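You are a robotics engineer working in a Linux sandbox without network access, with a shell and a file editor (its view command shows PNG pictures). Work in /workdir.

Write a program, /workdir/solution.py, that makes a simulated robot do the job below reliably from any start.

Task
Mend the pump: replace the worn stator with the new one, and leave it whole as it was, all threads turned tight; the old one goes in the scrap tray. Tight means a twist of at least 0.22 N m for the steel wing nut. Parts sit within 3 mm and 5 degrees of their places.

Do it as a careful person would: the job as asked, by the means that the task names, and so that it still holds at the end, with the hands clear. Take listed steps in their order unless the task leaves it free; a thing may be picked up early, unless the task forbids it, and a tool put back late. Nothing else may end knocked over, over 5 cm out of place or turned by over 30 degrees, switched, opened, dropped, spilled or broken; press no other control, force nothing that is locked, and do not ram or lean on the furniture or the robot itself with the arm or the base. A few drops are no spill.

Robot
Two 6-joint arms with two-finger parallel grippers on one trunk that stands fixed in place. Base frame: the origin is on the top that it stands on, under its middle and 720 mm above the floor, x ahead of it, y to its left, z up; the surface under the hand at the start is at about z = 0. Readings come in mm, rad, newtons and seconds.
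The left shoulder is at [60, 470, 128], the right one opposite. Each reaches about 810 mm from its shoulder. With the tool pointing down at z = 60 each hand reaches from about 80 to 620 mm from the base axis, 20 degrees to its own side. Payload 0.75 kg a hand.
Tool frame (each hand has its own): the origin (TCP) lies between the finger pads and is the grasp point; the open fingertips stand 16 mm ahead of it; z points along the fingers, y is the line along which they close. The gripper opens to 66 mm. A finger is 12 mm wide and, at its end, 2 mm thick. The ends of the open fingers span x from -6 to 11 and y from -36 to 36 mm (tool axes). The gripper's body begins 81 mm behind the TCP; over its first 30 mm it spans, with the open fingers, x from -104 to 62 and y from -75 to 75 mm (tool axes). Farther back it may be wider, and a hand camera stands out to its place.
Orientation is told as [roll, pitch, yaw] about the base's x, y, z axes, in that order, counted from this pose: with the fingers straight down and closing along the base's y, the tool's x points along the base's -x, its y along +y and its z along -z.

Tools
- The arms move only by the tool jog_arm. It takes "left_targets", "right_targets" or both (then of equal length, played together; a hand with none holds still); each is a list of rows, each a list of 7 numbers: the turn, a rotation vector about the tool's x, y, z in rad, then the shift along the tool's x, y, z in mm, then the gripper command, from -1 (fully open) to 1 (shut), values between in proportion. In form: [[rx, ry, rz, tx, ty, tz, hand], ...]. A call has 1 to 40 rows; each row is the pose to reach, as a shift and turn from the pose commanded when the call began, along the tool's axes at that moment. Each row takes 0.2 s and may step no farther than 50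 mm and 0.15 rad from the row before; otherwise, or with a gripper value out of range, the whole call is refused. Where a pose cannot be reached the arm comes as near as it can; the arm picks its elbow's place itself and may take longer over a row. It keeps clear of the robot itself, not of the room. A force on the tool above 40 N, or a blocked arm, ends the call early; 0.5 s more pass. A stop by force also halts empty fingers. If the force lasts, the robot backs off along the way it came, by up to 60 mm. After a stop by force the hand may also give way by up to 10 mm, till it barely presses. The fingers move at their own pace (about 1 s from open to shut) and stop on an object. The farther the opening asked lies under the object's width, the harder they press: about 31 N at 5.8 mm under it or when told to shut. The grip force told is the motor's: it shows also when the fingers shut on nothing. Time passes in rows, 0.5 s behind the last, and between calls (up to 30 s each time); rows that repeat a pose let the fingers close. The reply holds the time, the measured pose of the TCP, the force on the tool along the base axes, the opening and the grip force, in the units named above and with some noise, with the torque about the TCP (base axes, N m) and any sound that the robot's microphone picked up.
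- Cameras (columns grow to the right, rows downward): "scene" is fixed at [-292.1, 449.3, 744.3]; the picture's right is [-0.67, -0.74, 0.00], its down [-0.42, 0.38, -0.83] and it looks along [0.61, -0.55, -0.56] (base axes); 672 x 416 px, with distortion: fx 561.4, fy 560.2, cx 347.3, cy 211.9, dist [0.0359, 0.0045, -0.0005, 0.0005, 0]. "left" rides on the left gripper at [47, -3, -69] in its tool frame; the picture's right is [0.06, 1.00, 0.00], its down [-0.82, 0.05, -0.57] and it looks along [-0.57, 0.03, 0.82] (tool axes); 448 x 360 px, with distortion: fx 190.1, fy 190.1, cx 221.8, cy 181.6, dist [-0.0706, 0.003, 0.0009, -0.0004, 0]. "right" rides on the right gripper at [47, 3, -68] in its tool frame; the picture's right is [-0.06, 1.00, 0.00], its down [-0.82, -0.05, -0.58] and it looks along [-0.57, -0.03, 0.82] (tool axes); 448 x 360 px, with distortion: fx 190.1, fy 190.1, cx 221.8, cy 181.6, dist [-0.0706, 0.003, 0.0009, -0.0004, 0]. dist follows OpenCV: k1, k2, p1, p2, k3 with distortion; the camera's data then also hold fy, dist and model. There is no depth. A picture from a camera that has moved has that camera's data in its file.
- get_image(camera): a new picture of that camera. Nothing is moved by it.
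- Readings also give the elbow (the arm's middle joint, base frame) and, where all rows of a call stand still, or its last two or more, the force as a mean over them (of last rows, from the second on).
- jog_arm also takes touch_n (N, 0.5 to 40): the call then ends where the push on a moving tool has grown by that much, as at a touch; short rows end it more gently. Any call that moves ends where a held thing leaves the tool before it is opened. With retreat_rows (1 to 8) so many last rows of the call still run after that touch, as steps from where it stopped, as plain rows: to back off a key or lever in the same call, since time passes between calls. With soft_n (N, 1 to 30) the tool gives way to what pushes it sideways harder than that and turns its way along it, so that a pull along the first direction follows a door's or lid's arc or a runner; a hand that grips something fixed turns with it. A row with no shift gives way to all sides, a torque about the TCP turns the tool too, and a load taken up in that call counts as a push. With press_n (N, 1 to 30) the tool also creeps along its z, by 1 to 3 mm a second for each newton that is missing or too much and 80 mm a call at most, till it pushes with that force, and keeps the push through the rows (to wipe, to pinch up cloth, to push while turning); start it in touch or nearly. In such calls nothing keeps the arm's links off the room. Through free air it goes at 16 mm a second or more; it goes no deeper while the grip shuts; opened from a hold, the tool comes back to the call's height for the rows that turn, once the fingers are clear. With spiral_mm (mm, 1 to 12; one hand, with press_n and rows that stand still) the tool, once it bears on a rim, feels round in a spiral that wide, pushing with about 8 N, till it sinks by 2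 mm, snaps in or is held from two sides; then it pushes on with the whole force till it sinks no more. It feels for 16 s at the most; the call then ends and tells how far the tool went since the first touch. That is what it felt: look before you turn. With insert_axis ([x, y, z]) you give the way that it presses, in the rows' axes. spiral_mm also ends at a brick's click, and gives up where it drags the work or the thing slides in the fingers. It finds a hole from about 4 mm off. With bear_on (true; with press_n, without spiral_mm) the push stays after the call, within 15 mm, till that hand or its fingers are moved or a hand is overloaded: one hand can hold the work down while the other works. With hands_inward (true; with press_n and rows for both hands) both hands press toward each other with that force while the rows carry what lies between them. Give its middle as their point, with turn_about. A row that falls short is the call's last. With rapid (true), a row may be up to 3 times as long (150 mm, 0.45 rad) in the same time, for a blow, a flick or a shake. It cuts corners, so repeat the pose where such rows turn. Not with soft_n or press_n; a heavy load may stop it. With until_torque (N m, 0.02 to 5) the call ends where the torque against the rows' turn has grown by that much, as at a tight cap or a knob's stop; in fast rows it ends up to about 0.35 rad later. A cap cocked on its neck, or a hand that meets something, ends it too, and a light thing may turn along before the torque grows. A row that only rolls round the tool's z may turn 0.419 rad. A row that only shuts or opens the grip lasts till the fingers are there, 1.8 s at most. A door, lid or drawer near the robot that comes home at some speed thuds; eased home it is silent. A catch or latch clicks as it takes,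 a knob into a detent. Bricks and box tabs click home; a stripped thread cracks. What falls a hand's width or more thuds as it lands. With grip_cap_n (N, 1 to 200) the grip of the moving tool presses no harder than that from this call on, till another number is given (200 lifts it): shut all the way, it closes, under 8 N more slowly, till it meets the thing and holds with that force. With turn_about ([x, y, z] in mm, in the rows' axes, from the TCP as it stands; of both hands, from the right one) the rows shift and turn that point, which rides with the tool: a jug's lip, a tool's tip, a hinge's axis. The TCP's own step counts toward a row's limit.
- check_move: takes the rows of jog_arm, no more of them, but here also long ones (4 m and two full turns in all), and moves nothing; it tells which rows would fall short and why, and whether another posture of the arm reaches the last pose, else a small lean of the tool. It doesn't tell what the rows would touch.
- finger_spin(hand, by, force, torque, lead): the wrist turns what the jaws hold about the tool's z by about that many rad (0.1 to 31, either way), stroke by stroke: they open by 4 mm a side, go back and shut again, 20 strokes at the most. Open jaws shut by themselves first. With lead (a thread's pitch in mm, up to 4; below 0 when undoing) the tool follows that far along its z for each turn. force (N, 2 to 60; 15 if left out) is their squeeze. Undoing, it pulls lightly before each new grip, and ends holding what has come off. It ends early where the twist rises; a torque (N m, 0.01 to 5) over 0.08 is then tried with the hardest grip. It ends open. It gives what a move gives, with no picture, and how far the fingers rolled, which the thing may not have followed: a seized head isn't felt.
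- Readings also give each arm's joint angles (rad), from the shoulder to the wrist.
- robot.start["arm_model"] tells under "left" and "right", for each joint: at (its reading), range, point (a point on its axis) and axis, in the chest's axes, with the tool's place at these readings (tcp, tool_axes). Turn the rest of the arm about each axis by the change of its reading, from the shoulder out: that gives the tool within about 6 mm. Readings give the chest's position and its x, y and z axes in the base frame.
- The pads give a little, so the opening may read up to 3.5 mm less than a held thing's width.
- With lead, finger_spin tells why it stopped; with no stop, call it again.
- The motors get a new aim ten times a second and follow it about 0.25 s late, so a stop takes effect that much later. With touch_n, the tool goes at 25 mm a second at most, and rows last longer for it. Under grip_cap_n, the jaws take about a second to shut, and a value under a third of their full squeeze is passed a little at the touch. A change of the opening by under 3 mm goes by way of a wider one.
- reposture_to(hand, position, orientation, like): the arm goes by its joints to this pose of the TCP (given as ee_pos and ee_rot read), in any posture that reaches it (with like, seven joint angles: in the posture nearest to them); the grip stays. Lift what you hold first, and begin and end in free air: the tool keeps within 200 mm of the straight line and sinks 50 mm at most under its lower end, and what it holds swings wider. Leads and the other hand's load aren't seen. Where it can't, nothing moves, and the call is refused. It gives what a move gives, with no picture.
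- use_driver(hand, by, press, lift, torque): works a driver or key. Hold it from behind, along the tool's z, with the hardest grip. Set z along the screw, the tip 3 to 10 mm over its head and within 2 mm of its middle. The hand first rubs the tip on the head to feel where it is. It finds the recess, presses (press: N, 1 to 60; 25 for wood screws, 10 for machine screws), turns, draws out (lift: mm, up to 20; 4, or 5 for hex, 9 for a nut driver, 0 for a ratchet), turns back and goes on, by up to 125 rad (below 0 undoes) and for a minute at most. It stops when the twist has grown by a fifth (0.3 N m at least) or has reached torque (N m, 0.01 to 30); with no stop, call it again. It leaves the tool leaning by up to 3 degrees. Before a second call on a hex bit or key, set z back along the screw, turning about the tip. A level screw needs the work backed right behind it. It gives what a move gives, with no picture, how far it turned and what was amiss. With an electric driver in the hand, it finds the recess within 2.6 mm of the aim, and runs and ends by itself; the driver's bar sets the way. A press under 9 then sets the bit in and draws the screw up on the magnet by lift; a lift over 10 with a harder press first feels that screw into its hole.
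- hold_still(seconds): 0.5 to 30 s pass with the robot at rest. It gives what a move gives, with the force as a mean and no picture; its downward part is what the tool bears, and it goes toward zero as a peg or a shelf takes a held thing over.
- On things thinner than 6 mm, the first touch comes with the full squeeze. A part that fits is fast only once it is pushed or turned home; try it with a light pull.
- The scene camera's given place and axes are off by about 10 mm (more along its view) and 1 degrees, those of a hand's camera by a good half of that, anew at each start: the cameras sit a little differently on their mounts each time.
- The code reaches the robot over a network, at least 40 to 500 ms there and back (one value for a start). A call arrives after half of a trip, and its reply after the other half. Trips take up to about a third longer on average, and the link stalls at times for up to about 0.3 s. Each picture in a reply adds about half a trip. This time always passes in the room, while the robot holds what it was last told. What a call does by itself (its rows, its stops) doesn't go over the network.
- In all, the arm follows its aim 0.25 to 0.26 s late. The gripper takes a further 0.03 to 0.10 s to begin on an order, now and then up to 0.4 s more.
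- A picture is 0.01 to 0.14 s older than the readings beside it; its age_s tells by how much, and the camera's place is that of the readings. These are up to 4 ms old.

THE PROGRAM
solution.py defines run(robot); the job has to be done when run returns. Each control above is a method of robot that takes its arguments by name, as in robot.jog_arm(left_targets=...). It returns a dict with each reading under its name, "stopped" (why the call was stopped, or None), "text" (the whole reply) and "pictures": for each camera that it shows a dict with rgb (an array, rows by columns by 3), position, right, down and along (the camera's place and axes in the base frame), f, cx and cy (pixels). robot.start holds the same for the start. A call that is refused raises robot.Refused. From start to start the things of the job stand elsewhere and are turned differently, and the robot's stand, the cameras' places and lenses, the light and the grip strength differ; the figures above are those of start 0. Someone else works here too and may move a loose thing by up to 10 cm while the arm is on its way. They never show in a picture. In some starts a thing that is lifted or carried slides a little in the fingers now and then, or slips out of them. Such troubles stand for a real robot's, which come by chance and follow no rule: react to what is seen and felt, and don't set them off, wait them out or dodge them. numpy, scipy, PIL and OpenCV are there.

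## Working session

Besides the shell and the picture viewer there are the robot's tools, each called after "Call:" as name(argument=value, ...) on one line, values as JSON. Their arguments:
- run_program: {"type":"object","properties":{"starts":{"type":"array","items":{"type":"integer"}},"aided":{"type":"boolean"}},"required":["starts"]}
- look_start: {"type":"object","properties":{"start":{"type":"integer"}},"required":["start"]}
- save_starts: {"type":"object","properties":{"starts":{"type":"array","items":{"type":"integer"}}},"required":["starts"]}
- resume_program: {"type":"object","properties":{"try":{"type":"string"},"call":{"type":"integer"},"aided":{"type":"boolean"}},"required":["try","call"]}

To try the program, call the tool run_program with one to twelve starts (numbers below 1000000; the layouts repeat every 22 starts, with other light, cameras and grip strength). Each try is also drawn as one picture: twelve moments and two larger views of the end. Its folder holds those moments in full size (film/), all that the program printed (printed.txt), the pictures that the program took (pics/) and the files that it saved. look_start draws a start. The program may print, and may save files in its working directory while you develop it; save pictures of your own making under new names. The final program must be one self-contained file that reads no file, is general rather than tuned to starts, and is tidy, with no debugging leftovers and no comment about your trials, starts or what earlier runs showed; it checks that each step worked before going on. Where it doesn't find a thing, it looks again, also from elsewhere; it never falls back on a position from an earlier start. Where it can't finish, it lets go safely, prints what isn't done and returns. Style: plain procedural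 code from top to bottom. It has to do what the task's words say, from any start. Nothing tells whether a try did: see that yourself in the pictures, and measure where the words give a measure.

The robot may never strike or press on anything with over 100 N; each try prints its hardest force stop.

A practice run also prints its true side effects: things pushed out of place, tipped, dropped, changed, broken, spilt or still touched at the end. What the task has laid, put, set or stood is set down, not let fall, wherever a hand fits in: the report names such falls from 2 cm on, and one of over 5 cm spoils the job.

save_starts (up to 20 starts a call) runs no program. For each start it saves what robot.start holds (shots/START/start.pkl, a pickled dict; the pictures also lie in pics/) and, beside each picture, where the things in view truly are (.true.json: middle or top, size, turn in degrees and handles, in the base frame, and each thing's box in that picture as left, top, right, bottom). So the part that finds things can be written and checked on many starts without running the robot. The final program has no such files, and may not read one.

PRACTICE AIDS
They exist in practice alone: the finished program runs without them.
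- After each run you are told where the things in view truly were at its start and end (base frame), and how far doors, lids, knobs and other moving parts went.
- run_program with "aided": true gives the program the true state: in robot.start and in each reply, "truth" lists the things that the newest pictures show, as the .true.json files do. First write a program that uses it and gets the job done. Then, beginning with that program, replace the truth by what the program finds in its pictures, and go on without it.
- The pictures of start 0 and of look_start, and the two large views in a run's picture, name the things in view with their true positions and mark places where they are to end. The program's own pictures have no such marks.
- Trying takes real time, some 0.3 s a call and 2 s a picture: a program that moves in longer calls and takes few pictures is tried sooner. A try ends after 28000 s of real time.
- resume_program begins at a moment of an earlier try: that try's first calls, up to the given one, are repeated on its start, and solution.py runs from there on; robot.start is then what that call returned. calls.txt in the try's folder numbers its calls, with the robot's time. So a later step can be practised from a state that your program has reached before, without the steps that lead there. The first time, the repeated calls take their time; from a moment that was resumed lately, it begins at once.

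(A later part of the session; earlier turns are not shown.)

Call:
run_program(starts=[126,130,133,134,135,136,137,138,139,140,141,142], aided=true)

```text
start 126: the program ran to its end; ended at 610 s after 290 calls; force stops 0; side effects: none; picture: runs/029_start126/film.png
truly, at the start (base frame, mm): new stator middle [337.0, 147.0, 36.0], turned -79.0 degrees; pump seal ring middle [277.0, -50.0, 122.0], turned -90.0 degrees; pump outlet flange middle [277.0, -50.0, 153.0], turned -90.0 degrees; steel wing nut middle [277.0, 12.0, 151.0], turned -90.0 degrees; steel wing nut middle [277.0, -112.0, 151.0], turned -90.0 degrees; worn stator middle [277.0, -50.0, 80.0], turned -90.0 degrees; scrap tray top [274.0, -278.0, 4.0], turned -95.0 degrees; mould partition middle [328.0, 479.0, 29.0], turned -90.0 degrees; mould partition middle [328.0, 437.0, 29.0], turned -90.0 degrees; mould partition middle [328.0, 521.0, 29.0], turned -90.0 degrees; mould partition middle [242.0, 479.0, 29.0], turned -90.0 degrees; mould partition middle [242.0, 437.0, 29.0], turned -90.0 degrees; mould partition middle [242.0, 521.0, 29.0], turned -90.0 degrees; mould partition middle [328.0, 563.0, 29.0], turned -90.0 degrees; mould partition middle [242.0, 563.0, 29.0], turned -90.0 degrees; mould yoke middle [325.0, 375.0, 9.0], turned -90.0 degrees
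truly, at the end (base frame, mm): new stator middle [337.0, 147.0, 36.0], turned -79.0 degrees; pump seal ring middle [146.0, 10.0, 6.0], turned -67.0 degrees; pump outlet flange middle [97.0, -207.0, 26.0], turned 0.0 degrees; steel wing nut middle [194.0, 95.0, 12.0], turned -148.0 degrees; steel wing nut middle [144.0, -125.0, 12.0], turned -90.0 degrees; worn stator middle [378.0, -42.0, 36.0], turned 152.0 degrees; scrap tray top [274.0, -278.0, 4.0], turned -95.0 degrees; scrap tray middle [274.0, -278.0, 20.0], turned -95.0 degrees; mould yoke middle [325.0, 319.0, 9.0], turned -90.0 degrees; mould partition middle [242.0, 437.0, 29.0], turned -90.0 degrees; mould yoke middle [325.0, 375.0, 9.0], turned -90.0 degrees; mould partition middle [328.0, 437.0, 29.0], turned -90.0 degrees; mould partition middle [242.0, 479.0, 29.0], turned -90.0 degrees; mould partition middle [328.0, 479.0, 29.0], turned -90.0 degrees; mould partition middle [242.0, 521.0, 29.0], turned -90.0 degrees; mould partition middle [328.0, 521.0, 29.0], turned -90.0 degrees
The worn stator has slipped from the fingers.
Stopped: the worn stator lies where the hand cannot get at it.
Traceback (most recent call last):
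  File "/workdir/src/j_job.py", line 169, in run
    step(job)
    ~~~~^^^^^
  File "/workdir/src/j_job.py", line 120, in mend
    transfer(tray_arm, parts["worn"], scrap)
    ~~~~~~~~^^^^^^^^^^^^^^^^^^^^^^^^^^^^^^^^
  File "<string>", line 18, in g
  File "/workdir/src/j_job.py", line 86, in transfer
    pick(arm, part)
    ~~~~^^^^^^^^^^^
  File "/workdir/src/h_handle.py", line 250, in pick
    elif reach_for(arm, part):
         ~~~~~~~~~^^^^^^^^^^^
  File "/workdir/src/h_handle.py", line 201, in reach_for
    if not come_over(arm, part, way):
           ~~~~~~~~~^^^^^^^^^^^^^^^^
  File "/workdir/src/h_handle.py", line 184, in come_over
    raise Unfinished(f"the {part['name']} lies where the hand cannot get at it")
<run_path>.Unfinished: the worn stator lies where the hand cannot get at it
Not done: putting the worn stator in the tray; fitting the new stator; putting back the ring and the flange; tightening the wing nuts.

start 130: the program ran to its end; ended at 1227 s after 681 calls; force stops 0; side effects: pump stator worn was dropped, not set down; picture: runs/029_start130/film.png
truly, at the start (base frame, mm): new stator middle [168.0, 158.0, 36.0], turned -126.0 degrees; pump seal ring middle [277.0, -50.0, 122.0], turned -90.0 degrees; pump outlet flange middle [277.0, -50.0, 153.0], turned -90.0 degrees; steel wing nut middle [277.0, 12.0, 151.0], turned -90.0 degrees; steel wing nut middle [277.0, -112.0, 151.0], turned -90.0 degrees; worn stator middle [277.0, -50.0, 80.0], turned -90.0 degrees; scrap tray top [269.0, -323.0, 4.0], turned -107.0 degrees; mould partition middle [328.0, 479.0, 29.0], turned -90.0 degrees; mould partition middle [328.0, 437.0, 29.0], turned -90.0 degrees; mould partition middle [242.0, 479.0, 29.0], turned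 -90.0 degrees; mould partition middle [328.0, 521.0, 29.0], turned -90.0 degrees; mould partition middle [242.0, 437.0, 29.0], turned -90.0 degrees; mould partition middle [242.0, 521.0, 29.0], turned -90.0 degrees; mould partition middle [328.0, 563.0, 29.0], turned -90.0 degrees; mould partition middle [242.0, 563.0, 29.0], turned -90.0 degrees; mould yoke middle [325.0, 375.0, 9.0], turned -90.0 degrees
truly, at the end (base frame, mm): new stator middle [276.0, -50.0, 80.0], turned -102.0 degrees; pump seal ring middle [276.0, -50.0, 122.0], turned -90.0 degrees; pump outlet flange middle [276.0, -49.0, 153.0], turned -90.0 degrees; steel wing nut middle [277.0, 12.0, 151.0], turned -123.0 degrees; steel wing nut middle [277.0, -112.0, 152.0], turned -29.0 degrees; worn stator middle [479.0, 205.0, 26.0], turned -12.0 degrees; scrap tray top [269.0, -323.0, 4.0], turned -107.0 degrees; scrap tray middle [269.0, -323.0, 20.0], turned -107.0 degrees; mould yoke middle [325.0, 319.0, 9.0], turned -90.0 degrees; mould yoke middle [325.0, 375.0, 9.0], turned -90.0 degrees; mould partition middle [328.0, 437.0, 29.0], turned -90.0 degrees; mould partition middle [328.0, 479.0, 29.0], turned -90.0 degrees; mould partition middle [328.0, 521.0, 29.0], turned -90.0 degrees; mould partition middle [328.0, 563.0, 29.0], turned -90.0 degrees; pump leaflet middle [544.0, -386.0, 133.0], turned -74.0 degrees
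The worn stator has slipped from the fingers.
The new stator has slipped from the fingers.
The left wing nut has slipped from the fingers.
The pump is mended.

start 133: the program ran to its end; ended at 1228 s after 682 calls; force stops 0; side effects: none; picture: runs/029_start133/film.png
truly, at the start (base frame, mm): new stator middle [244.0, 181.0, 36.0], turned -68.0 degrees; pump seal ring middle [277.0, -50.0, 122.0], turned -90.0 degrees; pump outlet flange middle [277.0, -50.0, 153.0], turned -90.0 degrees; steel wing nut middle [277.0, 12.0, 151.0], turned -90.0 degrees; steel wing nut middle [277.0, -112.0, 151.0], turned -90.0 degrees; worn stator middle [277.0, -50.0, 80.0], turned -90.0 degrees; scrap tray top [370.0, -260.0, 4.0], turned -120.0 degrees; mould partition middle [328.0, 479.0, 29.0], turned -90.0 degrees; mould partition middle [328.0, 437.0, 29.0], turned -90.0 degrees; mould partition middle [328.0, 521.0, 29.0], turned -90.0 degrees; mould partition middle [242.0, 479.0, 29.0], turned -90.0 degrees; mould partition middle [242.0, 437.0, 29.0], turned -90.0 degrees; mould partition middle [242.0, 521.0, 29.0], turned -90.0 degrees; mould partition middle [328.0, 563.0, 29.0], turned -90.0 degrees; mould partition middle [242.0, 563.0, 29.0], turned -90.0 degrees; mould yoke middle [325.0, 375.0, 9.0], turned -90.0 degrees
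truly, at the end (base frame, mm): new stator middle [278.0, -51.0, 80.0], turned -68.0 degrees; pump seal ring middle [277.0, -50.0, 122.0], turned -111.0 degrees; pump outlet flange middle [277.0, -49.0, 153.0], turned -90.0 degrees; steel wing nut middle [277.0, 12.0, 151.0], turned -119.0 degrees; steel wing nut middle [277.0, -112.0, 152.0], turned -20.0 degrees; worn stator middle [371.0, -263.0, 40.0], turned -120.0 degrees; scrap tray top [370.0, -260.0, 4.0], turned -120.0 degrees; mould yoke middle [325.0, 319.0, 9.0], turned -90.0 degrees; mould partition middle [242.0, 437.0, 29.0], turned -90.0 degrees; mould yoke middle [325.0, 375.0, 9.0], turned -90.0 degrees; mould partition middle [328.0, 437.0, 29.0], turned -90.0 degrees; mould partition middle [242.0, 479.0, 29.0], turned -90.0 degrees; scrap tray middle [370.0, -260.0, 20.0], turned -120.0 degrees; mould partition middle [328.0, 479.0, 29.0], turned -90.0 degrees; mould partition middle [242.0, 521.0, 29.0], turned -90.0 degrees; mould partition middle [328.0, 521.0, 29.0], turned -90.0 degrees
The left wing nut has slipped from the fingers.
The right wing nut has slipped from the fingers.
The pump is mended.

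start 134: the program ran to its end; ended at 1047 s after 649 calls; force stops 0; side effects: pump stator worn was dropped, not set down; picture: runs/029_start134/film.png
truly, at the start (base frame, mm): new stator middle [167.0, 153.0, 36.0], turned -101.0 degrees; pump outlet flange middle [277.0, -50.0, 153.0], turned -90.0 degrees; steel wing nut middle [277.0, 12.0, 151.0], turned -90.0 degrees; steel wing nut middle [277.0, -112.0, 151.0], turned -90.0 degrees; worn stator middle [277.0, -50.0, 80.0], turned -90.0 degrees; scrap tray top [315.0, -291.0, 4.0], turned -54.0 degrees; mould partition middle [328.0, 479.0, 29.0], turned -90.0 degrees; mould partition middle [328.0, 437.0, 29.0], turned -90.0 degrees; mould partition middle [328.0, 521.0, 29.0], turned -90.0 degrees; mould partition middle [242.0, 479.0, 29.0], turned -90.0 degrees; mould partition middle [242.0, 437.0, 29.0], turned -90.0 degrees; mould partition middle [242.0, 521.0, 29.0], turned -90.0 degrees; mould partition middle [328.0, 563.0, 29.0], turned -90.0 degrees; mould partition middle [242.0, 563.0, 29.0], turned -90.0 degrees; scrap tray middle [315.0, -291.0, 20.0], turned -54.0 degrees; mould yoke middle [325.0, 375.0, 9.0], turned -90.0 degrees
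truly, at the end (base frame, mm): new stator middle [278.0, -50.0, 80.0], turned -86.0 degrees; pump seal ring middle [278.0, -51.0, 122.0], turned -169.0 degrees; pump outlet flange middle [277.0, -51.0, 153.0], turned -91.0 degrees; steel wing nut middle [277.0, 12.0, 151.0], turned -129.0 degrees; steel wing nut middle [277.0, -112.0, 152.0], turned -5.0 degrees; worn stator middle [312.0, -262.0, 30.0], turned 148.0 degrees; scrap tray top [317.0, -289.0, 4.0], turned -55.0 degrees; scrap tray middle [317.0, -289.0, 20.0], turned -55.0 degrees; mould yoke middle [325.0, 319.0, 9.0], turned -90.0 degrees; mould partition middle [242.0, 437.0, 29.0], turned -90.0 degrees; mould yoke middle [325.0, 375.0, 9.0], turned -90.0 degrees; mould partition middle [328.0, 437.0, 29.0], turned -90.0 degrees; mould partition middle [242.0, 479.0, 29.0], turned -90.0 degrees; mould partition middle [328.0, 479.0, 29.0], turned -90.0 degrees; mould partition middle [242.0, 521.0, 29.0], turned -90.0 degrees; mould partition middle [328.0, 521.0, 29.0], turned -90.0 degrees
The worn stator has slipped from the fingers.
The seal ring has slipped from the fingers.
The pump is mended.

start 135: the program ran to its end; ended at 1141 s after 488 calls; force stops 0; side effects: pump stator worn was dropped, not set down; picture: runs/029_start135/film.png
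truly, at the start (base frame, mm): new stator middle [214.0, 215.0, 36.0], turned -106.0 degrees; pump seal ring middle [277.0, 0.0, 122.0], turned -90.0 degrees; pump outlet flange middle [277.0, 0.0, 153.0], turned -90.0 degrees; steel wing nut middle [277.0, 62.0, 151.0], turned -90.0 degrees; steel wing nut middle [277.0, -62.0, 151.0], turned -90.0 degrees; worn stator middle [277.0, 0.0, 80.0], turned -90.0 degrees; scrap tray top [323.0, -268.0, 4.0], turned -84.0 degrees; scrap tray middle [323.0, -268.0, 20.0], turned -84.0 degrees; mould yoke middle [325.0, 369.0, 9.0], turned -90.0 degrees; mould yoke middle [325.0, 425.0, 9.0], turned -90.0 degrees
truly, at the end (base frame, mm): new stator middle [214.0, 215.0, 36.0], turned -106.0 degrees; pump seal ring middle [145.0, 61.0, 6.0], turned -60.0 degrees; pump outlet flange middle [420.0, -84.0, 26.0], turned -90.0 degrees; steel wing nut middle [384.0, 119.0, 12.0], turned -60.0 degrees; steel wing nut middle [170.0, -120.0, 12.0], turned -60.0 degrees; worn stator middle [450.0, 538.0, 26.0], turned 93.0 degrees; scrap tray top [323.0, -268.0, 4.0], turned -84.0 degrees; scrap tray middle [323.0, -268.0, 20.0], turned -84.0 degrees; mould yoke middle [325.0, 369.0, 9.0], turned -90.0 degrees; mould yoke middle [325.0, 425.0, 9.0], turned -90.0 degrees; mould partition middle [242.0, 487.0, 29.0], turned -90.0 degrees; mould partition middle [328.0, 487.0, 29.0], turned -90.0 degrees; mould partition middle [242.0, 529.0, 29.0], turned -90.0 degrees; mould partition middle [328.0, 529.0, 29.0], turned -90.0 degrees; mould partition middle [242.0, 571.0, 29.0], turned -90.0 degrees; mould partition middle [328.0, 571.0, 29.0], turned -90.0 degrees
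The worn stator has slipped from the fingers.
Stopped: the right arm's way is blocked.
Traceback (most recent call last):
  File "/workdir/src/j_job.py", line 169, in run
    step(job)
    ~~~~^^^^^
  File "/workdir/src/j_job.py", line 120, in mend
    transfer(tray_arm, parts["worn"], scrap)
    ~~~~~~~~^^^^^^^^^^^^^^^^^^^^^^^^^^^^^^^^
  File "<string>", line 18, in g
  File "/workdir/src/j_job.py", line 86, in transfer
    pick(arm, part)
    ~~~~^^^^^^^^^^^
  File "/workdir/src/h_handle.py", line 250, in pick
    elif reach_for(arm, part):
         ~~~~~~~~~^^^^^^^^^^^
  File "/workdir/src/h_handle.py", line 201, in reach_for
    if not come_over(arm, part, way):
           ~~~~~~~~~^^^^^^^^^^^^^^^^
  File "/workdir/src/h_handle.py", line 191, in come_over
    find_again(arm, picture, part)
    ~~~~~~~~~~^^^^^^^^^^^^^^^^^^^^
  File "<string>", line 60, in find_again
  File "/workdir/src/h_handle.py", line 176, in find_again
    hunt(arm["job"], part)
    ~~~~^^^^^^^^^^^^^^^^^^
  File "<string>", line 85, in hunt
  File "/workdir/src/h_handle.py", line 162, in hunt
    travel(arm, view_pose(arm, place[:3, 3], aside, 200.0 if part["kind"] == "nut" else 250.0))
    ~~~~~~^^^^^^^^^^^^^^^^^^^^^^^^^^^^^^^^^^^^^^^^^^^^^^^^^^^^^^^^^^^^^^^^^^^^^^^^^^^^^^^^^^^^^
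  File "/workdir/src/g_room.py", line 111, in travel
    steer(arm, goal)
    ~~~~~^^^^^^^^^^^
  File "<string>", line 79, in steer
  File "/workdir/src/g_room.py", line 99, in steer
    raise Unfinished(f"the {arm['name']} arm's way is blocked")
<run_path>.Unfinished: the right arm's way is blocked
Not done: putting the worn stator in the tray; fitting the new stator; putting back the ring and the flange; tightening the wing nuts.

start 136: the program ran to its end; ended at 1432 s after 753 calls; force stops 0; side effects: none; picture: runs/029_start136/film.png
truly, at the start (base frame, mm): new stator middle [262.0, 150.0, 36.0], turned -81.0 degrees; pump outlet flange middle [277.0, -50.0, 153.0], turned -90.0 degrees; steel wing nut middle [277.0, 12.0, 151.0], turned -90.0 degrees; steel wing nut middle [277.0, -112.0, 151.0], turned -90.0 degrees; worn stator middle [277.0, -50.0, 80.0], turned -90.0 degrees; scrap tray top [232.0, -282.0, 4.0], turned -64.0 degrees; mould partition middle [328.0, 479.0, 29.0], turned -90.0 degrees; mould partition middle [328.0, 437.0, 29.0], turned -90.0 degrees; mould partition middle [328.0, 521.0, 29.0], turned -90.0 degrees; mould partition middle [242.0, 479.0, 29.0], turned -90.0 degrees; mould partition middle [242.0, 437.0, 29.0], turned -90.0 degrees; mould partition middle [242.0, 521.0, 29.0], turned -90.0 degrees; mould partition middle [328.0, 563.0, 29.0], turned -90.0 degrees; mould partition middle [242.0, 563.0, 29.0], turned -90.0 degrees; mould yoke middle [325.0, 375.0, 9.0], turned -90.0 degrees; scrap tray middle [232.0, -282.0, 20.0], turned -64.0 degrees
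truly, at the end (base frame, mm): new stator middle [278.0, -50.0, 80.0], turned -164.0 degrees; pump seal ring middle [276.0, -51.0, 122.0], turned -90.0 degrees; pump outlet flange middle [276.0, -50.0, 153.0], turned -90.0 degrees; steel wing nut middle [277.0, 12.0, 151.0], turned -129.0 degrees; steel wing nut middle [277.0, -112.0, 152.0], turned -6.0 degrees; worn stator middle [232.0, -281.0, 40.0], turned -95.0 degrees; scrap tray top [232.0, -282.0, 4.0], turned -64.0 degrees; scrap tray middle [232.0, -282.0, 20.0], turned -64.0 degrees; mould yoke middle [325.0, 319.0, 9.0], turned -90.0 degrees; mould partition middle [242.0, 437.0, 29.0], turned -90.0 degrees; mould yoke middle [325.0, 375.0, 9.0], turned -90.0 degrees; mould partition middle [328.0, 437.0, 29.0], turned -90.0 degrees; mould partition middle [242.0, 479.0, 29.0], turned -90.0 degrees; mould partition middle [328.0, 479.0, 29.0], turned -90.0 degrees; mould partition middle [242.0, 521.0, 29.0], turned -90.0 degrees; mould partition middle [328.0, 521.0, 29.0], turned -90.0 degrees
The outlet flange has slipped from the fingers.
The new stator has slipped from the fingers.
The pump is mended.

start 137: the program ran to its end; ended at 1235 s after 721 calls; force stops 0; side effects: pump stator worn was dropped, not set down; picture: runs/029_start137/film.png
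truly, at the start (base frame, mm): new stator middle [313.0, 222.0, 36.0], turned -106.0 degrees; pump seal ring middle [277.0, 0.0, 122.0], turned -90.0 degrees; pump outlet flange middle [277.0, 0.0, 153.0], turned -90.0 degrees; steel wing nut middle [277.0, 62.0, 151.0], turned -90.0 degrees; steel wing nut middle [277.0, -62.0, 151.0], turned -90.0 degrees; worn stator middle [277.0, 0.0, 80.0], turned -90.0 degrees; scrap tray top [291.0, -244.0, 4.0], turned -79.0 degrees; scrap tray middle [291.0, -244.0, 20.0], turned -79.0 degrees; mould yoke middle [325.0, 369.0, 9.0], turned -90.0 degrees; mould yoke middle [325.0, 425.0, 9.0], turned -90.0 degrees; pump leaflet middle [506.0, -407.0, 133.0], turned -85.0 degrees
truly, at the end (base frame, mm): new stator middle [277.0, -1.0, 80.0], turned -121.0 degrees; pump seal ring middle [277.0, -1.0, 122.0], turned -75.0 degrees; pump outlet flange middle [277.0, 0.0, 153.0], turned -90.0 degrees; steel wing nut middle [277.0, 62.0, 151.0], turned -123.0 degrees; steel wing nut middle [277.0, -62.0, 152.0], turned -8.0 degrees; worn stator middle [292.0, -238.0, 40.0], turned 131.0 degrees; scrap tray top [290.0, -237.0, 4.0], turned -79.0 degrees; scrap tray middle [290.0, -237.0, 20.0], turned -79.0 degrees; mould yoke middle [325.0, 369.0, 9.0], turned -90.0 degrees; mould yoke middle [325.0, 425.0, 9.0], turned -90.0 degrees; mould partition middle [242.0, 487.0, 29.0], turned -90.0 degrees; mould partition middle [328.0, 487.0, 29.0], turned -90.0 degrees; mould partition middle [242.0, 529.0, 29.0], turned -90.0 degrees; pump leaflet middle [506.0, -407.0, 133.0], turned -85.0 degrees; mould partition middle [328.0, 529.0, 29.0], turned -90.0 degrees; mould partition middle [242.0, 571.0, 29.0], turned -90.0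 degrees
The right wing nut has slipped from the fingers.
The worn stator has slipped from the fingers.
The pump is mended.

start 138: the program ran to its end; ended at 1304 s after 739 calls; force stops 0; side effects: none; picture: runs/029_start138/film.png
truly, at the start (base frame, mm): new stator middle [282.0, 140.0, 36.0], turned -91.0 degrees; pump seal ring middle [277.0, -50.0, 122.0], turned -90.0 degrees; pump outlet flange middle [277.0, -50.0, 153.0], turned -90.0 degrees; steel wing nut middle [277.0, 12.0, 151.0], turned -90.0 degrees; steel wing nut middle [277.0, -112.0, 151.0], turned -90.0 degrees; worn stator middle [277.0, -50.0, 80.0], turned -90.0 degrees; scrap tray top [353.0, -284.0, 4.0], turned -69.0 degrees; mould partition middle [328.0, 479.0, 29.0], turned -90.0 degrees; mould partition middle [328.0, 437.0, 29.0], turned -90.0 degrees; mould partition middle [242.0, 479.0, 29.0], turned -90.0 degrees; mould partition middle [328.0, 521.0, 29.0], turned -90.0 degrees; mould partition middle [242.0, 437.0, 29.0], turned -90.0 degrees; mould partition middle [242.0, 521.0, 29.0], turned -90.0 degrees; mould partition middle [328.0, 563.0, 29.0], turned -90.0 degrees; mould partition middle [242.0, 563.0, 29.0], turned -90.0 degrees; mould yoke middle [325.0, 375.0, 9.0], turned -90.0 degrees
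truly, at the end (base frame, mm): new stator middle [278.0, -51.0, 80.0], turned -94.0 degrees; pump seal ring middle [277.0, -50.0, 122.0], turned -112.0 degrees; pump outlet flange middle [276.0, -49.0, 153.0], turned -90.0 degrees; steel wing nut middle [277.0, 12.0, 151.0], turned 59.0 degrees; steel wing nut middle [277.0, -112.0, 152.0], turned -19.0 degrees; worn stator middle [354.0, -284.0, 40.0], turned -115.0 degrees; scrap tray top [354.0, -284.0, 4.0], turned -69.0 degrees; mould partition middle [242.0, 437.0, 29.0], turned -90.0 degrees; mould yoke middle [325.0, 319.0, 9.0], turned -90.0 degrees; mould yoke middle [325.0, 375.0, 9.0], turned -90.0 degrees; scrap tray middle [354.0, -284.0, 20.0], turned -69.0 degrees; mould partition middle [328.0, 437.0, 29.0], turned -90.0 degrees; mould partition middle [328.0, 479.0, 29.0], turned -90.0 degrees; mould partition middle [328.0, 521.0, 29.0], turned -90.0 degrees
The new stator has slipped from the fingers.
The outlet flange has slipped from the fingers.
The left wing nut has slipped from the fingers.
The pump is mended.

start 139: the program ran to its end; ended at 1232 s after 758 calls; force stops 0; side effects: none; picture: runs/029_start139/film.png
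truly, at the start (base frame, mm): new stator middle [381.0, 196.0, 36.0], turned -122.0 degrees; pump seal ring middle [277.0, 0.0, 122.0], turned -90.0 degrees; pump outlet flange middle [277.0, 0.0, 153.0], turned -90.0 degrees; steel wing nut middle [277.0, 62.0, 151.0], turned -90.0 degrees; steel wing nut middle [277.0, -62.0, 151.0], turned -90.0 degrees; worn stator middle [277.0, 0.0, 80.0], turned -90.0 degrees; scrap tray top [139.0, -174.0, 4.0], turned -68.0 degrees; scrap tray middle [139.0, -174.0, 20.0], turned -68.0 degrees; mould yoke middle [325.0, 369.0, 9.0], turned -90.0 degrees; mould yoke middle [325.0, 425.0, 9.0], turned -90.0 degrees
truly, at the end (base frame, mm): new stator middle [277.0, -1.0, 80.0], turned 177.0 degrees; pump seal ring middle [277.0, -1.0, 122.0], turned -74.0 degrees; pump outlet flange middle [276.0, 0.0, 153.0], turned -90.0 degrees; steel wing nut middle [277.0, 62.0, 151.0], turned -122.0 degrees; steel wing nut middle [277.0, -62.0, 152.0], turned -17.0 degrees; worn stator middle [137.0, -174.0, 40.0], turned -68.0 degrees; scrap tray top [139.0, -174.0, 4.0], turned -68.0 degrees; mould yoke middle [325.0, 369.0, 9.0], turned -90.0 degrees; scrap tray middle [139.0, -174.0, 20.0], turned -68.0 degrees; mould yoke middle [325.0, 425.0, 9.0], turned -90.0 degrees; mould partition middle [328.0, 487.0, 29.0], turned -90.0 degrees; mould partition middle [328.0, 529.0, 29.0], turned -90.0 degrees
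The seal ring has slipped from the fingers.
The new stator has slipped from the fingers.
The pump is mended.

start 140: the program ran to its end; ended at 1197 s after 623 calls; force stops 0; side effects: none; picture: runs/029_start140/film.png
truly, at the start (base frame, mm): new stator middle [175.0, 154.0, 36.0], turned -96.0 degrees; pump seal ring middle [277.0, -50.0, 122.0], turned -90.0 degrees; pump outlet flange middle [277.0, -50.0, 153.0], turned -90.0 degrees; steel wing nut middle [277.0, 12.0, 151.0], turned -90.0 degrees; steel wing nut middle [277.0, -112.0, 151.0], turned -90.0 degrees; worn stator middle [277.0, -50.0, 80.0], turned -90.0 degrees; scrap tray top [217.0, -263.0, 4.0], turned -70.0 degrees; mould partition middle [328.0, 479.0, 29.0], turned -90.0 degrees; mould partition middle [328.0, 437.0, 29.0], turned -90.0 degrees; mould partition middle [242.0, 479.0, 29.0], turned -90.0 degrees; mould partition middle [328.0, 521.0, 29.0], turned -90.0 degrees; mould partition middle [242.0, 437.0, 29.0], turned -90.0 degrees; mould partition middle [242.0, 521.0, 29.0], turned -90.0 degrees; mould partition middle [328.0, 563.0, 29.0], turned -90.0 degrees; mould partition middle [242.0, 563.0, 29.0], turned -90.0 degrees; mould yoke middle [325.0, 375.0, 9.0], turned -90.0 degrees
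truly, at the end (base frame, mm): new stator middle [278.0, -49.0, 80.0], turned -81.0 degrees; pump seal ring middle [277.0, -51.0, 122.0], turned -90.0 degrees; pump outlet flange middle [276.0, -50.0, 153.0], turned -90.0 degrees; steel wing nut middle [277.0, 12.0, 151.0], turned -123.0 degrees; steel wing nut middle [277.0, -112.0, 152.0], turned -6.0 degrees; worn stator middle [219.0, -261.0, 40.0], turned -101.0 degrees; scrap tray top [217.0, -263.0, 4.0], turned -70.0 degrees; scrap tray middle [217.0, -263.0, 20.0], turned -70.0 degrees; mould yoke middle [325.0, 319.0, 9.0], turned -90.0 degrees; mould yoke middle [325.0, 375.0, 9.0], turned -90.0 degrees; mould partition middle [328.0, 437.0, 29.0], turned -90.0 degrees; mould partition middle [328.0, 479.0, 29.0], turned -90.0 degrees; mould partition middle [328.0, 521.0, 29.0], turned -90.0 degrees; mould partition middle [328.0, 563.0, 29.0], turned -90.0 degrees; pump leaflet middle [570.0, -438.0, 133.0], turned -89.0 degrees
The pump is mended.

start 141: the program ran to its end; ended at 1151 s after 656 calls; force stops 0; side effects: none; picture: runs/029_start141/film.png
truly, at the start (base frame, mm): new stator middle [206.0, 192.0, 36.0], turned -68.0 degrees; pump seal ring middle [277.0, 0.0, 122.0], turned -90.0 degrees; pump outlet flange middle [277.0, 0.0, 153.0], turned -90.0 degrees; steel wing nut middle [277.0, 62.0, 151.0], turned -90.0 degrees; steel wing nut middle [277.0, -62.0, 151.0], turned -90.0 degrees; worn stator middle [277.0, 0.0, 80.0], turned -90.0 degrees; scrap tray top [301.0, -259.0, 4.0], turned -101.0 degrees; scrap tray middle [301.0, -259.0, 20.0], turned -101.0 degrees; mould yoke middle [325.0, 369.0, 9.0], turned -90.0 degrees
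truly, at the end (base frame, mm): new stator middle [278.0, 0.0, 80.0], turned -72.0 degrees; pump seal ring middle [276.0, 0.0, 122.0], turned -91.0 degrees; pump outlet flange middle [277.0, 0.0, 153.0], turned -90.0 degrees; steel wing nut middle [277.0, 62.0, 151.0], turned -117.0 degrees; steel wing nut middle [277.0, -62.0, 152.0], turned -20.0 degrees; worn stator middle [302.0, -260.0, 40.0], turned -120.0 degrees; scrap tray top [302.0, -259.0, 4.0], turned -101.0 degrees; scrap tray middle [302.0, -259.0, 20.0], turned -101.0 degrees; mould yoke middle [325.0, 369.0, 9.0], turned -90.0 degrees; mould partition middle [242.0, 487.0, 29.0], turned -90.0 degrees; mould yoke middle [325.0, 425.0, 9.0], turned -90.0 degrees; mould partition middle [328.0, 487.0, 29.0], turned -90.0 degrees; mould partition middle [242.0, 529.0, 29.0], turned -90.0 degrees; mould partition middle [328.0, 529.0, 29.0], turned -90.0 degrees; mould partition middle [242.0, 571.0, 29.0], turned -90.0 degrees; mould partition middle [328.0, 571.0, 29.0], turned -90.0 degrees
The pump is mended.

start 142: the program ran to its end; ended at 957 s after 612 calls; force stops 0; side effects: none; picture: runs/029_start142/film.png
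truly, at the start (base frame, mm): new stator middle [196.0, 204.0, 36.0], turned -72.0 degrees; pump seal ring middle [277.0, 0.0, 122.0], turned -90.0 degrees; pump outlet flange middle [277.0, 0.0, 153.0], turned -90.0 degrees; steel wing nut middle [277.0, 62.0, 151.0], turned -90.0 degrees; steel wing nut middle [277.0, -62.0, 151.0], turned -90.0 degrees; worn stator middle [277.0, 0.0, 80.0], turned -90.0 degrees; scrap tray top [193.0, -210.0, 4.0], turned -90.0 degrees; scrap tray middle [193.0, -210.0, 20.0], turned -90.0 degrees; mould yoke middle [325.0, 369.0, 9.0], turned -90.0 degrees
truly, at the end (base frame, mm): new stator middle [277.0, 0.0, 80.0], turned -73.0 degrees; pump seal ring middle [277.0, -1.0, 122.0], turned -90.0 degrees; pump outlet flange middle [276.0, 0.0, 153.0], turned -90.0 degrees; steel wing nut middle [277.0, 62.0, 151.0], turned -126.0 degrees; steel wing nut middle [277.0, -62.0, 152.0], turned 7.0 degrees; worn stator middle [194.0, -214.0, 40.0], turned -90.0 degrees; scrap tray top [194.0, -210.0, 4.0], turned -90.0 degrees; scrap tray middle [194.0, -210.0, 20.0], turned -90.0 degrees; mould yoke middle [325.0, 369.0, 9.0], turned -90.0 degrees; mould yoke middle [325.0, 425.0, 9.0], turned -90.0 degrees; mould partition middle [328.0, 487.0, 29.0], turned -90.0 degrees; mould partition middle [328.0, 529.0, 29.0], turned -90.0 degrees; pump leaflet middle [551.0, -386.0, 133.0], turned -77.0 degrees; mould partition middle [328.0, 571.0, 29.0], turned -90.0 degrees; mould partition middle [328.0, 613.0, 29.0], turned -90.0 degrees
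The pump is mended.
```

```bash
cd /workdir; for s in 126 130 135 134 137; do echo "== $s"; grep "^!!" runs/029_start$s/trace.txt | cut -c1-420; done
```

```text
== 126
!! CHAOS worn stator [392.6 -63.5 79.5]
!! LOST worn stator time 484.40 tool [411.5 -94.3 132.3] new stator [337, 147, 36] yaw -79 tilt 0; pump seal ring [146, 10, 6] yaw -67 tilt 0; pump outlet flange [97, -207, 26] yaw 0 tilt 0; steel wing nut [194, 95, 12] yaw -148 tilt 0; steel wing nut [144, -125, 12] yaw -90 tilt 0; worn stator [378, -42, 36] yaw 152 tilt 0; scrap tray [274, -278, 20] yaw -95 tilt 0
!! FOUND worn stator bench [256.4 28.7 26.2] tilt 89.63 new stator [337, 147, 36] yaw -79 tilt 0; pump seal ring [146, 10, 6] yaw -67 tilt 0; pump outlet flange [97, -207, 26] yaw 0 tilt 0; steel wing nut [194, 95, 12] yaw -148 tilt 0; steel wing nut [144, -125, 12] yaw -90 tilt 0; worn stator [378, -42, 36] yaw 152 tilt 0; scrap tray [274, -278, 20] yaw -95 tilt 0
== 130
!! CHAOS worn stator [421.7 -65.7 163.1]
!! SOUND heard: thud
!! LOST worn stator time 480.70 tool [419.3 -72.3 230.3] new stator [168, 158, 36] yaw -126 tilt 0; pump seal ring [145, 10, 6] yaw -60 tilt 0; pump outlet flange [109, -206, 26] yaw 0 tilt 0; steel wing nut [357, 96, 12] yaw -60 tilt 0; steel wing nut [144, -121, 12] yaw -89 tilt 0; worn stator [479, 205, 26] yaw -12 tilt 90; scrap tray [269, -323, 20] yaw -107 tilt 0
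!! FOUND worn stator bench [315.5 -297.3 25.8] tilt 90.02 new stator [168, 158, 36] yaw -126 tilt 0; pump seal ring [145, 10, 6] yaw -60 tilt 0; pump outlet flange [109, -206, 26] yaw 0 tilt 0; steel wing nut [357, 96, 12] yaw -60 tilt 0; steel wing nut [144, -121, 12] yaw -89 tilt 0; worn stator [479, 205, 26] yaw -12 tilt 90; scrap tray [269, -323, 20] yaw -107 tilt 0
!! SOUND heard: thud
!! STOPPED stopped in row 16 (left hand): the held thing left the tool; the commanded pose is now the measured one
!! LOST new stator time 584.50 tool [155.3 59.6 262.3] new stator [162, 113, 36] yaw -115 tilt 0; pump seal ring [145, 10, 6] yaw -60 tilt 0; pump outlet flange [109, -206, 26] yaw 0 tilt 0; steel wing nut [357, 96, 12] yaw -60 tilt 0; steel wing nut [144, -121, 12] yaw -89 tilt 0; worn stator [479, 205, 26] yaw -12 tilt 90; scrap tray [269, -323, 20] yaw -107 tilt 0
!! FOUND new stator bench [162.3 110.0 36.0] tilt 0.00 new stator [162, 113, 36] yaw -115 tilt 0; pump seal ring [145, 10, 6] yaw -60 tilt 0; pump outlet flange [109, -206, 26] yaw 0 tilt 0; steel wing nut [357, 96, 12] yaw -60 tilt 0; steel wing nut [144, -121, 12] yaw -89 tilt 0; worn stator [479, 205, 26] yaw -12 tilt 90; scrap tray [269, -323, 20] yaw -107 tilt 0
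!! CHAOS left wing nut [144.7 11.4 207.6]
!! SOUND heard: thud
!! LOST left wing nut time 926.40 tool [144.3 8.9 228.8] new stator [276, -50, 80] yaw -102 tilt 0; pump seal ring [276, -50, 122] yaw -90 tilt 0; pump outlet flange [276, -50, 154] yaw -90 tilt 0; steel wing nut [144, 13, 12] yaw -90 tilt 0; steel wing nut [277, -112, 152] yaw 69 tilt 0; worn stator [479, 205, 26] yaw -12 tilt 90; scrap tray [269, -323, 20] yaw -107 tilt 0
!! FOUND left wing nut bench [145.1 10.9 11.5] tilt 0.00 new stator [276, -50, 80] yaw -102 tilt 0; pump seal ring [276, -50, 122] yaw -90 tilt 0; pump outlet flange [276, -50, 154] yaw -90 tilt 0; steel wing nut [144, 13, 12] yaw -90 tilt 0; steel wing nut [277, -112, 152] yaw 69 tilt 0; worn stator [479, 205, 26] yaw -12 tilt 90; scrap tray [269, -323, 20] yaw -107 tilt 0
== 135
!! CHAOS worn stator [280.9 -41.8 191.6]
!! SOUND heard: thud, thud
!! LOST worn stator time 472.50 tool [280.4 -42.3 263.4] new stator [214, 215, 36] yaw -106 tilt 0; pump seal ring [145, 61, 6] yaw -60 tilt 0; pump outlet flange [420, -84, 26] yaw -90 tilt 0; steel wing nut [384, 119, 12] yaw -60 tilt 0; steel wing nut [170, -120, 12] yaw -60 tilt 0; worn stator [453, 476, 26] yaw -87 tilt 90; scrap tray [323, -268, 20] yaw -84 tilt 0
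!! STOPPED stopped in row 11 (right hand): the arm was blocked (upper arm on something outside); the commanded pose is now the measured one
!! FOUND worn stator bench [505.5 -228.8 25.7] tilt 89.97 new stator [214, 215, 36] yaw -106 tilt 0; pump seal ring [145, 61, 6] yaw -60 tilt 0; pump outlet flange [420, -84, 26] yaw -90 tilt 0; steel wing nut [384, 119, 12] yaw -60 tilt 0; steel wing nut [170, -120, 12] yaw -60 tilt 0; worn stator [450, 538, 26] yaw 93 tilt 90; scrap tray [323, -268, 20] yaw -84 tilt 0
!! MISSING worn stator [502.9 -192.9 25.7] new stator [214, 215, 36] yaw -106 tilt 0; pump seal ring [145, 61, 6] yaw -60 tilt 0; pump outlet flange [420, -84, 26] yaw -90 tilt 0; steel wing nut [384, 119, 12] yaw -60 tilt 0; steel wing nut [170, -120, 12] yaw -60 tilt 0; worn stator [450, 538, 26] yaw 93 tilt 90; scrap tray [323, -268, 20] yaw -84 tilt 0
!! FOUND worn stator bench [517.1 -226.3 26.4] tilt 88.90 new stator [214, 215, 36] yaw -106 tilt 0; pump seal ring [145, 61, 6] yaw -60 tilt 0; pump outlet flange [420, -84, 26] yaw -90 tilt 0; steel wing nut [384, 119, 12] yaw -60 tilt 0; steel wing nut [170, -120, 12] yaw -60 tilt 0; worn stator [450, 538, 26] yaw 93 tilt 90; scrap tray [323, -268, 20] yaw -84 tilt 0
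!! MISSING worn stator [520.7 -262.1 25.7] new stator [214, 215, 36] yaw -106 tilt 0; pump seal ring [145, 61, 6] yaw -60 tilt 0; pump outlet flange [420, -84, 26] yaw -90 tilt 0; steel wing nut [384, 119, 12] yaw -60 tilt 0; steel wing nut [170, -120, 12] yaw -60 tilt 0; worn stator [450, 538, 26] yaw 93 tilt 90; scrap tray [323, -268, 20] yaw -84 tilt 0
!! STOPPED stopped in row 6 (right hand): the arm was blocked (upper arm on something outside); the commanded pose is now the measured one
!! STOPPED stopped in row 3 (right hand): the arm was blocked (upper arm on something outside); the commanded pose is now the measured one
!! STOPPED stopped in row 3 (right hand): the arm was blocked (upper arm on something outside); the commanded pose is now the measured one
== 134
!! CHAOS worn stator [282.7 -153.4 196.7]
!! SOUND heard: thud
!! LOST worn stator time 438.80 tool [283.0 -151.9 267.7] new stator [167, 153, 36] yaw -101 tilt 0; pump seal ring [148, 10, 6] yaw -60 tilt 0; pump outlet flange [423, -99, 26] yaw -120 tilt 0; steel wing nut [361, 96, 12] yaw -60 tilt 0; steel wing nut [148, -123, 12] yaw -90 tilt 0; worn stator [312, -262, 30] yaw 148 tilt 90; scrap tray [317, -289, 20] yaw -55 tilt 0
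!! FOUND worn stator bench [309.1 -257.2 27.2] tilt 89.26 new stator [167, 153, 36] yaw -101 tilt 0; pump seal ring [148, 10, 6] yaw -60 tilt 0; pump outlet flange [423, -99, 26] yaw -120 tilt 0; steel wing nut [361, 96, 12] yaw -60 tilt 0; steel wing nut [148, -123, 12] yaw -90 tilt 0; worn stator [312, -262, 30] yaw 148 tilt 90; scrap tray [317, -289, 20] yaw -55 tilt 0
!! CHAOS seal ring [161.4 5.5 162.8]
!! SOUND heard: thud
!! LOST seal ring time 542.60 tool [161.3 7.8 187.5] new stator [278, -51, 80] yaw -86 tilt 0; pump seal ring [170, -6, 6] yaw -64 tilt 0; pump outlet flange [423, -99, 26] yaw -120 tilt 0; steel wing nut [361, 96, 12] yaw -60 tilt 0; steel wing nut [148, -123, 12] yaw -90 tilt 0; worn stator [312, -262, 30] yaw 148 tilt 90; scrap tray [317, -289, 20] yaw -55 tilt 0
!! FOUND seal ring bench [164.3 -3.7 5.9] tilt 0.00 new stator [278, -51, 80] yaw -86 tilt 0; pump seal ring [170, -6, 6] yaw -64 tilt 0; pump outlet flange [423, -99, 26] yaw -120 tilt 0; steel wing nut [361, 96, 12] yaw -60 tilt 0; steel wing nut [148, -123, 12] yaw -90 tilt 0; worn stator [312, -262, 30] yaw 148 tilt 90
== 137
!! CHAOS right wing nut [168.6 -119.4 161.4]
!! SOUND heard: thud
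!! LOST right wing nut time 297.20 tool [169.2 -120.6 179.8] new stator [313, 222, 36] yaw -106 tilt 0; pump seal ring [277, 0, 122] yaw -90 tilt 0; pump outlet flange [277, 0, 154] yaw -90 tilt 0; steel wing nut [385, 120, 12] yaw -60 tilt 0; steel wing nut [169, -122, 12] yaw -57 tilt 0; worn stator [277, 0, 80] yaw -90 tilt 0; scrap tray [291, -244, 20] yaw -79 tilt 0
!! FOUND right wing nut bench [166.8 -121.3 11.5] tilt 0.00 new stator [313, 222, 36] yaw -106 tilt 0; pump seal ring [277, 0, 122] yaw -90 tilt 0; pump outlet flange [277, 0, 154] yaw -90 tilt 0; steel wing nut [385, 120, 12] yaw -60 tilt 0; steel wing nut [169, -122, 12] yaw -57 tilt 0; worn stator [277, 0, 80] yaw -90 tilt 0; scrap tray [291, -244, 20] yaw -79 tilt 0
!! CHAOS worn stator [272.2 -191.1 198.4]
!! SOUND heard: thud
!! LOST worn stator time 493.50 tool [274.8 -188.8 266.1] new stator [313, 222, 36] yaw -106 tilt 0; pump seal ring [409, -72, 6] yaw -90 tilt 0; pump outlet flange [120, -157, 26] yaw -60 tilt 0; steel wing nut [385, 120, 12] yaw -60 tilt 0; steel wing nut [144, -49, 12] yaw -90 tilt 0; worn stator [233, -416, 36] yaw -76 tilt 0; scrap tray [290, -237, 20] yaw -79 tilt 0
!! FOUND worn stator bench [229.4 -414.0 36.0] tilt 0.00 new stator [313, 222, 36] yaw -106 tilt 0; pump seal ring [409, -72, 6] yaw -90 tilt 0; pump outlet flange [120, -157, 26] yaw -60 tilt 0; steel wing nut [385, 120, 12] yaw -60 tilt 0; steel wing nut [144, -49, 12] yaw -90 tilt 0; worn stator [233, -416, 36] yaw -76 tilt 0; scrap tray [290, -237, 20] yaw -79 tilt 0
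```

```bash
cd /workdir; cat dev/pv.py; for s in 126 130 135; do echo == $s; grep -n "recognise worn\|^!! FOUND worn\|^!! LOST worn" runs/029_start$s/trace.txt | cut -c1-150; done
```

```text
# view stored looks with overlays: pv.py run k1 k2 ...
exec(open('/workdir/dev/lib.py').read())
PL=pickle.load(open(f'/workdir/runs/{sys.argv[1]}/pl.pkl','rb'))
print([(k,l['t'],l['hand'][0]) for k,l in enumerate(PL)])
ims=[]
for k in sys.argv[2:]:
    l=PL[int(k)]; p=l['pic']
    sc=[(SHAPES['pump'],l['pump'])]+[(SHAPES[q['kind']],q['pose']) for q in l['parts'].values() if q['where'] in('pump','bench','tray')]
    sc=viewed(p,sc)
    if l['held']: sc.append((SHAPES[[q for q in l['parts'].values() if q['name']==l['held']][0]['kind']],inverse(l['mount'])@l['hold']))
    im=draw(p,sc,2); cv2.putText(im,f"{k} t={l['t']}",(5,20),0,0.7,(0,255,255),2); ims.append(im)
if ims: mont(ims,'/tmp/m.png',2,1.0)
== 126
239:    recognise worn stator 1 0.75 [276.7 -45.6 43.5] [0.1 0.2]
248:    recognise worn stator 1 0.85 [277.0 -45.6 42.9] [0.2 0.2]
266:!! LOST worn stator time 484.40 tool [411.5 -94.3 132.3] new stator [337, 147, 36] yaw -79 tilt 0; pump seal ring [146, 10, 6] yaw -67 tilt 0; pum
270:    recognise worn stator 17 0.37 [528.1 -197.2 -0.0] [0.0 0.1]
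274:    recognise worn stator 19 0.44 [307.5 37.8 25.8] [-41.3 91.0]
278:    recognise worn stator 17 0.39 [528.8 -192.1 0.0] [0.0 0.0]
282:    recognise worn stator 19 0.51 [327.5 -210.9 -0.0] [-0.0 0.1]
288:    recognise worn stator 17 0.35 [407.3 -80.8 25.8] [-180.0 91.8]
294:    recognise worn stator 19 0.32 [235.3 -118.2 -0.0] [0.0 0.0]
300:    recognise worn stator 19 0.37 [233.6 -117.6 0.1] [-0.0 0.0]
306:    recognise worn stator 19 0.48 [270.7 -229.4 25.8] [-4.7 88.8]
312:    recognise worn stator 16 0.30 [377.4 8.8 0.0] [0.0 0.0]
318:    recognise worn stator 19 0.52 [285.2 -315.7 25.8] [175.1 88.4]
324:    recognise worn stator 18 0.71 [292.4 29.2 26.0] [-179.3 89.6]
325:!! FOUND worn stator bench [256.4 28.7 26.2] tilt 89.63 new stator [337, 147, 36] yaw -79 tilt 0; pump seal ring [146, 10, 6] yaw -67 tilt 0; pump
== 130
251:    recognise worn stator 1 0.83 [278.8 -50.8 43.6] [0.7 0.2]
258:    recognise worn stator 1 0.88 [278.9 -50.8 43.4] [0.7 0.2]
277:!! LOST worn stator time 480.70 tool [419.3 -72.3 230.3] new stator [168, 158, 36] yaw -126 tilt 0; pump seal ring [145, 10, 6] yaw -60 tilt 0; pu
281:    recognise worn stator 15 0.30 [325.9 -119.2 0.0] [-0.0 0.1]
285:    recognise worn stator 16 0.29 [330.9 -123.5 -0.0] [0.0 0.1]
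289:    recognise worn stator 15 0.24 [412.6 -197.5 0.0] [0.0 0.0]
293:    recognise worn stator 18 0.30 [449.5 -217.0 0.0] [-0.0 0.1]
299:    recognise worn stator 17 0.40 [235.1 -15.8 25.9] [16.0 90.2]
305:    recognise worn stator 19 0.34 [412.5 -243.4 0.0] [0.0 0.0]
311:    recognise worn stator 18 0.20 [322.0 19.7 0.0] [-0.0 0.1]
317:    recognise worn stator 19 0.76 [325.9 -262.9 25.9] [-106.8 90.0]
318:!! FOUND worn stator bench [315.5 -297.3 25.8] tilt 90.02 new stator [168, 158, 36] yaw -126 tilt 0; pump seal ring [145, 10, 6] yaw -60 tilt 0; p
== 135
241:    recognise worn stator 1 0.85 [273.1 2.5 43.5] [-0.1 0.1]
249:    recognise worn stator 1 0.86 [273.3 2.5 43.3] [-0.1 0.2]
266:!! LOST worn stator time 472.50 tool [280.4 -42.3 263.4] new stator [214, 215, 36] yaw -106 tilt 0; pump seal ring [145, 61, 6] yaw -60 tilt 0; pu
270:    recognise worn stator 19 0.29 [233.2 -69.2 -0.0] [0.0 0.1]
274:    recognise worn stator 19 0.35 [181.2 30.8 -0.0] [-0.0 0.0]
278:    recognise worn stator 19 0.36 [375.0 -33.1 -0.0] [0.0 0.1]
282:    recognise worn stator 19 0.30 [231.0 -70.2 0.0] [0.0 0.1]
288:    recognise worn stator 18 0.16 [315.0 74.1 -0.0] [-0.0 0.1]
294:    recognise worn stator 18 0.42 [347.4 -191.8 -0.0] [0.0 0.1]
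298:    recognise worn stator 19 0.36 [218.6 -72.2 0.0] [0.0 0.1]
302:    recognise worn stator 18 0.52 [253.1 -224.9 25.9] [5.0 85.9]
308:    recognise worn stator 17 0.29 [311.7 78.7 -0.0] [-0.0 0.2]
312:    recognise worn stator 19 0.32 [182.7 39.5 25.9] [148.8 90.7]
318:    recognise worn stator 19 0.60 [503.4 -193.3 25.5] [-86.3 89.7]
322:    recognise worn stator 17 0.49 [275.4 -261.5 25.8] [97.8 89.5]
328:    recognise worn stator 18 0.31 [313.9 72.9 0.0] [-0.0 0.0]
332:    recognise worn stator 14 0.09 [436.5 46.2 0.0] [-0.0 0.1]
338:    recognise worn stator 17 0.50 [338.1 -262.2 25.7] [-85.0 88.8]
344:    recognise worn stator 18 0.29 [217.7 111.0 0.0] [0.0 0.1]
350:    recognise worn stator 19 0.50 [353.4 -333.6 25.8] [95.2 90.9]
357:    recognise worn stator 17 0.53 [275.9 -275.4 25.9] [-85.9 90.5]
363:    recognise worn stator 18 0.66 [246.4 382.8 26.7] [-0.6 86.8]
367:    recognise worn stator 15 0.53 [368.3 355.1 25.9] [89.9 88.3]
371:    recognise worn stator 17 0.50 [265.7 428.5 25.8] [-89.9 92.2]
377:    recognise worn stator 19 0.30 [233.2 -68.3 -0.0] [0.0 0.1]
381:    recognise worn stator 19 0.43 [181.5 35.3 -0.0] [0.0 0.1]
385:    recognise worn stator 19 0.40 [374.9 -33.4 -0.0] [-0.0 0.1]
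389:    recognise worn stator 19 0.31 [230.7 -70.3 -0.0] [0.0 0.1]
395:    recognise worn stator 18 0.20 [229.3 -71.7 -0.0] [-0.0 0.0]
401:    recognise worn stator 18 0.40 [347.6 -191.6 -0.0] [0.0 0.0]
405:    recognise worn stator 18 0.30 [218.4 -71.8 0.0] [0.0 0.1]
409:    recognise worn stator 18 0.48 [250.5 -225.3 25.9] [6.1 92.0]
415:    recognise worn stator 17 0.29 [311.5 75.8 -0.0] [-0.0 0.2]
419:    recognise worn stator 19 0.35 [220.8 73.8 0.0] [-0.0 0.0]
425:    recognise worn stator 19 0.65 [502.9 -192.9 25.7] [-85.9 90.0]
426:!! FOUND worn stator bench [505.5 -228.8 25.7] tilt 89.97 new stator [214, 215, 36] yaw -106 tilt 0; pump seal ring [145, 61, 6] yaw -60 tilt 0; p
431:    recognise worn stator 1 0.24 [503.7 -193.9 25.8] [-86.8 91.1]
432:    recognise worn stator 1 0.47 [515.5 -197.2 25.2] [-86.4 90.7]
434:    recognise worn stator 19 0.52 [523.6 -292.0 25.9] [93.7 89.9]
438:    recognise worn stator 18 0.53 [485.5 -217.8 25.9] [4.5 86.3]
442:    recognise worn stator 19 0.55 [522.8 -220.1 25.9] [-71.6 92.4]
446:    recognise worn stator 18 0.49 [510.9 -188.9 25.7] [-87.5 89.4]
450:    recognise worn stator 19 0.67 [521.2 -262.1 25.6] [95.6 88.9]
454:    recognise worn stator 19 0.50 [353.6 -332.7 25.9] [95.3 90.4]
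458:    recognise worn stator 18 0.42 [347.1 -190.9 -0.0] [0.0 0.1]
462:    recognise worn stator 18 0.50 [323.8 -218.2 25.8] [-175.0 90.9]
466:    recognise worn stator 17 0.48 [337.5 -261.5 25.7] [-85.0 88.4]
470:    recognise worn stator 19 0.28 [232.2 -73.6 0.0] [-0.0 0.1]
476:    recognise worn stator 17 0.30 [309.7 77.7 0.0] [-0.0 0.1]
480:    recognise worn stator 18 0.17 [318.7 71.2 0.0] [-0.0 0.1]
486:    recognise worn stator 17 0.48 [275.5 -261.3 25.8] [97.1 89.4]
490:    recognise worn stator 18 0.54 [280.3 -347.4 25.9] [93.4 90.0]
494:    recognise worn stator 18 0.34 [218.8 -72.8 0.0] [0.0 0.1]
500:    recognise worn stator 13 0.50 [260.4 79.9 26.0] [-3.9 91.6]
504:    recognise worn stator 19 0.35 [220.6 74.3 0.0] [-0.0 0.1]
508:    recognise worn stator 18 0.00 False False
512:    recognise worn stator 15 0.53 [368.4 355.2 26.1] [90.1 88.8]
516:    recognise worn stator 18 0.31 [218.9 107.8 -0.0] [0.0 0.1]
520:    recognise worn stator 18 0.68 [245.4 383.4 26.7] [-0.6 87.1]
524:    recognise worn stator 17 0.47 [272.4 428.6 25.5] [-90.2 92.0]
530:    recognise worn stator 18 0.49 [486.6 -218.6 25.9] [8.5 88.3]
534:    recognise worn stator 19 0.58 [544.7 -291.6 25.9] [104.2 88.9]
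538:    recognise worn stator 18 0.54 [485.6 -214.8 25.8] [6.5 88.4]
542:    recognise worn stator 19 0.67 [520.7 -262.1 25.7] [95.8 88.9]
543:!! FOUND worn stator bench [517.1 -226.3 26.4] tilt 88.90 new stator [214, 215, 36] yaw -106 tilt 0; pump seal ring [145, 61, 6] yaw -60 tilt 0; p
548:    recognise worn stator 1 0.23 [520.5 -262.2 25.6] [94.5 88.2]
549:    recognise worn stator 1 0.29 [526.3 -261.8 25.8] [94.4 88.2]
551:    recognise worn stator 17 0.47 [532.8 -273.7 26.1] [92.1 89.5]
555:    recognise worn stator 19 0.52 [500.2 -273.4 25.9] [1.7 87.1]
559:    recognise worn stator 19 0.49 [557.4 -285.9 26.1] [105.5 87.4]
563:    recognise worn stator 19 0.58 [500.7 -222.2 25.9] [2.1 84.7]
567:    recognise worn stator 19 0.49 [353.8 -332.2 25.9] [95.4 89.7]
571:    recognise worn stator 19 0.66 [518.9 -189.4 25.6] [-87.7 89.9]
575:    recognise worn stator 18 0.41 [346.1 -189.1 0.0] [-0.0 0.0]
579:    recognise worn stator 17 0.51 [338.0 -261.7 25.8] [-85.0 88.4]
583:    recognise worn stator 18 0.50 [252.9 -224.8 25.8] [4.8 86.3]
587:    recognise worn stator 19 0.27 [334.0 -190.8 -0.0] [-0.0 0.0]
593:    recognise worn stator 17 0.26 [311.3 75.9 -0.0] [-0.0 0.2]
```

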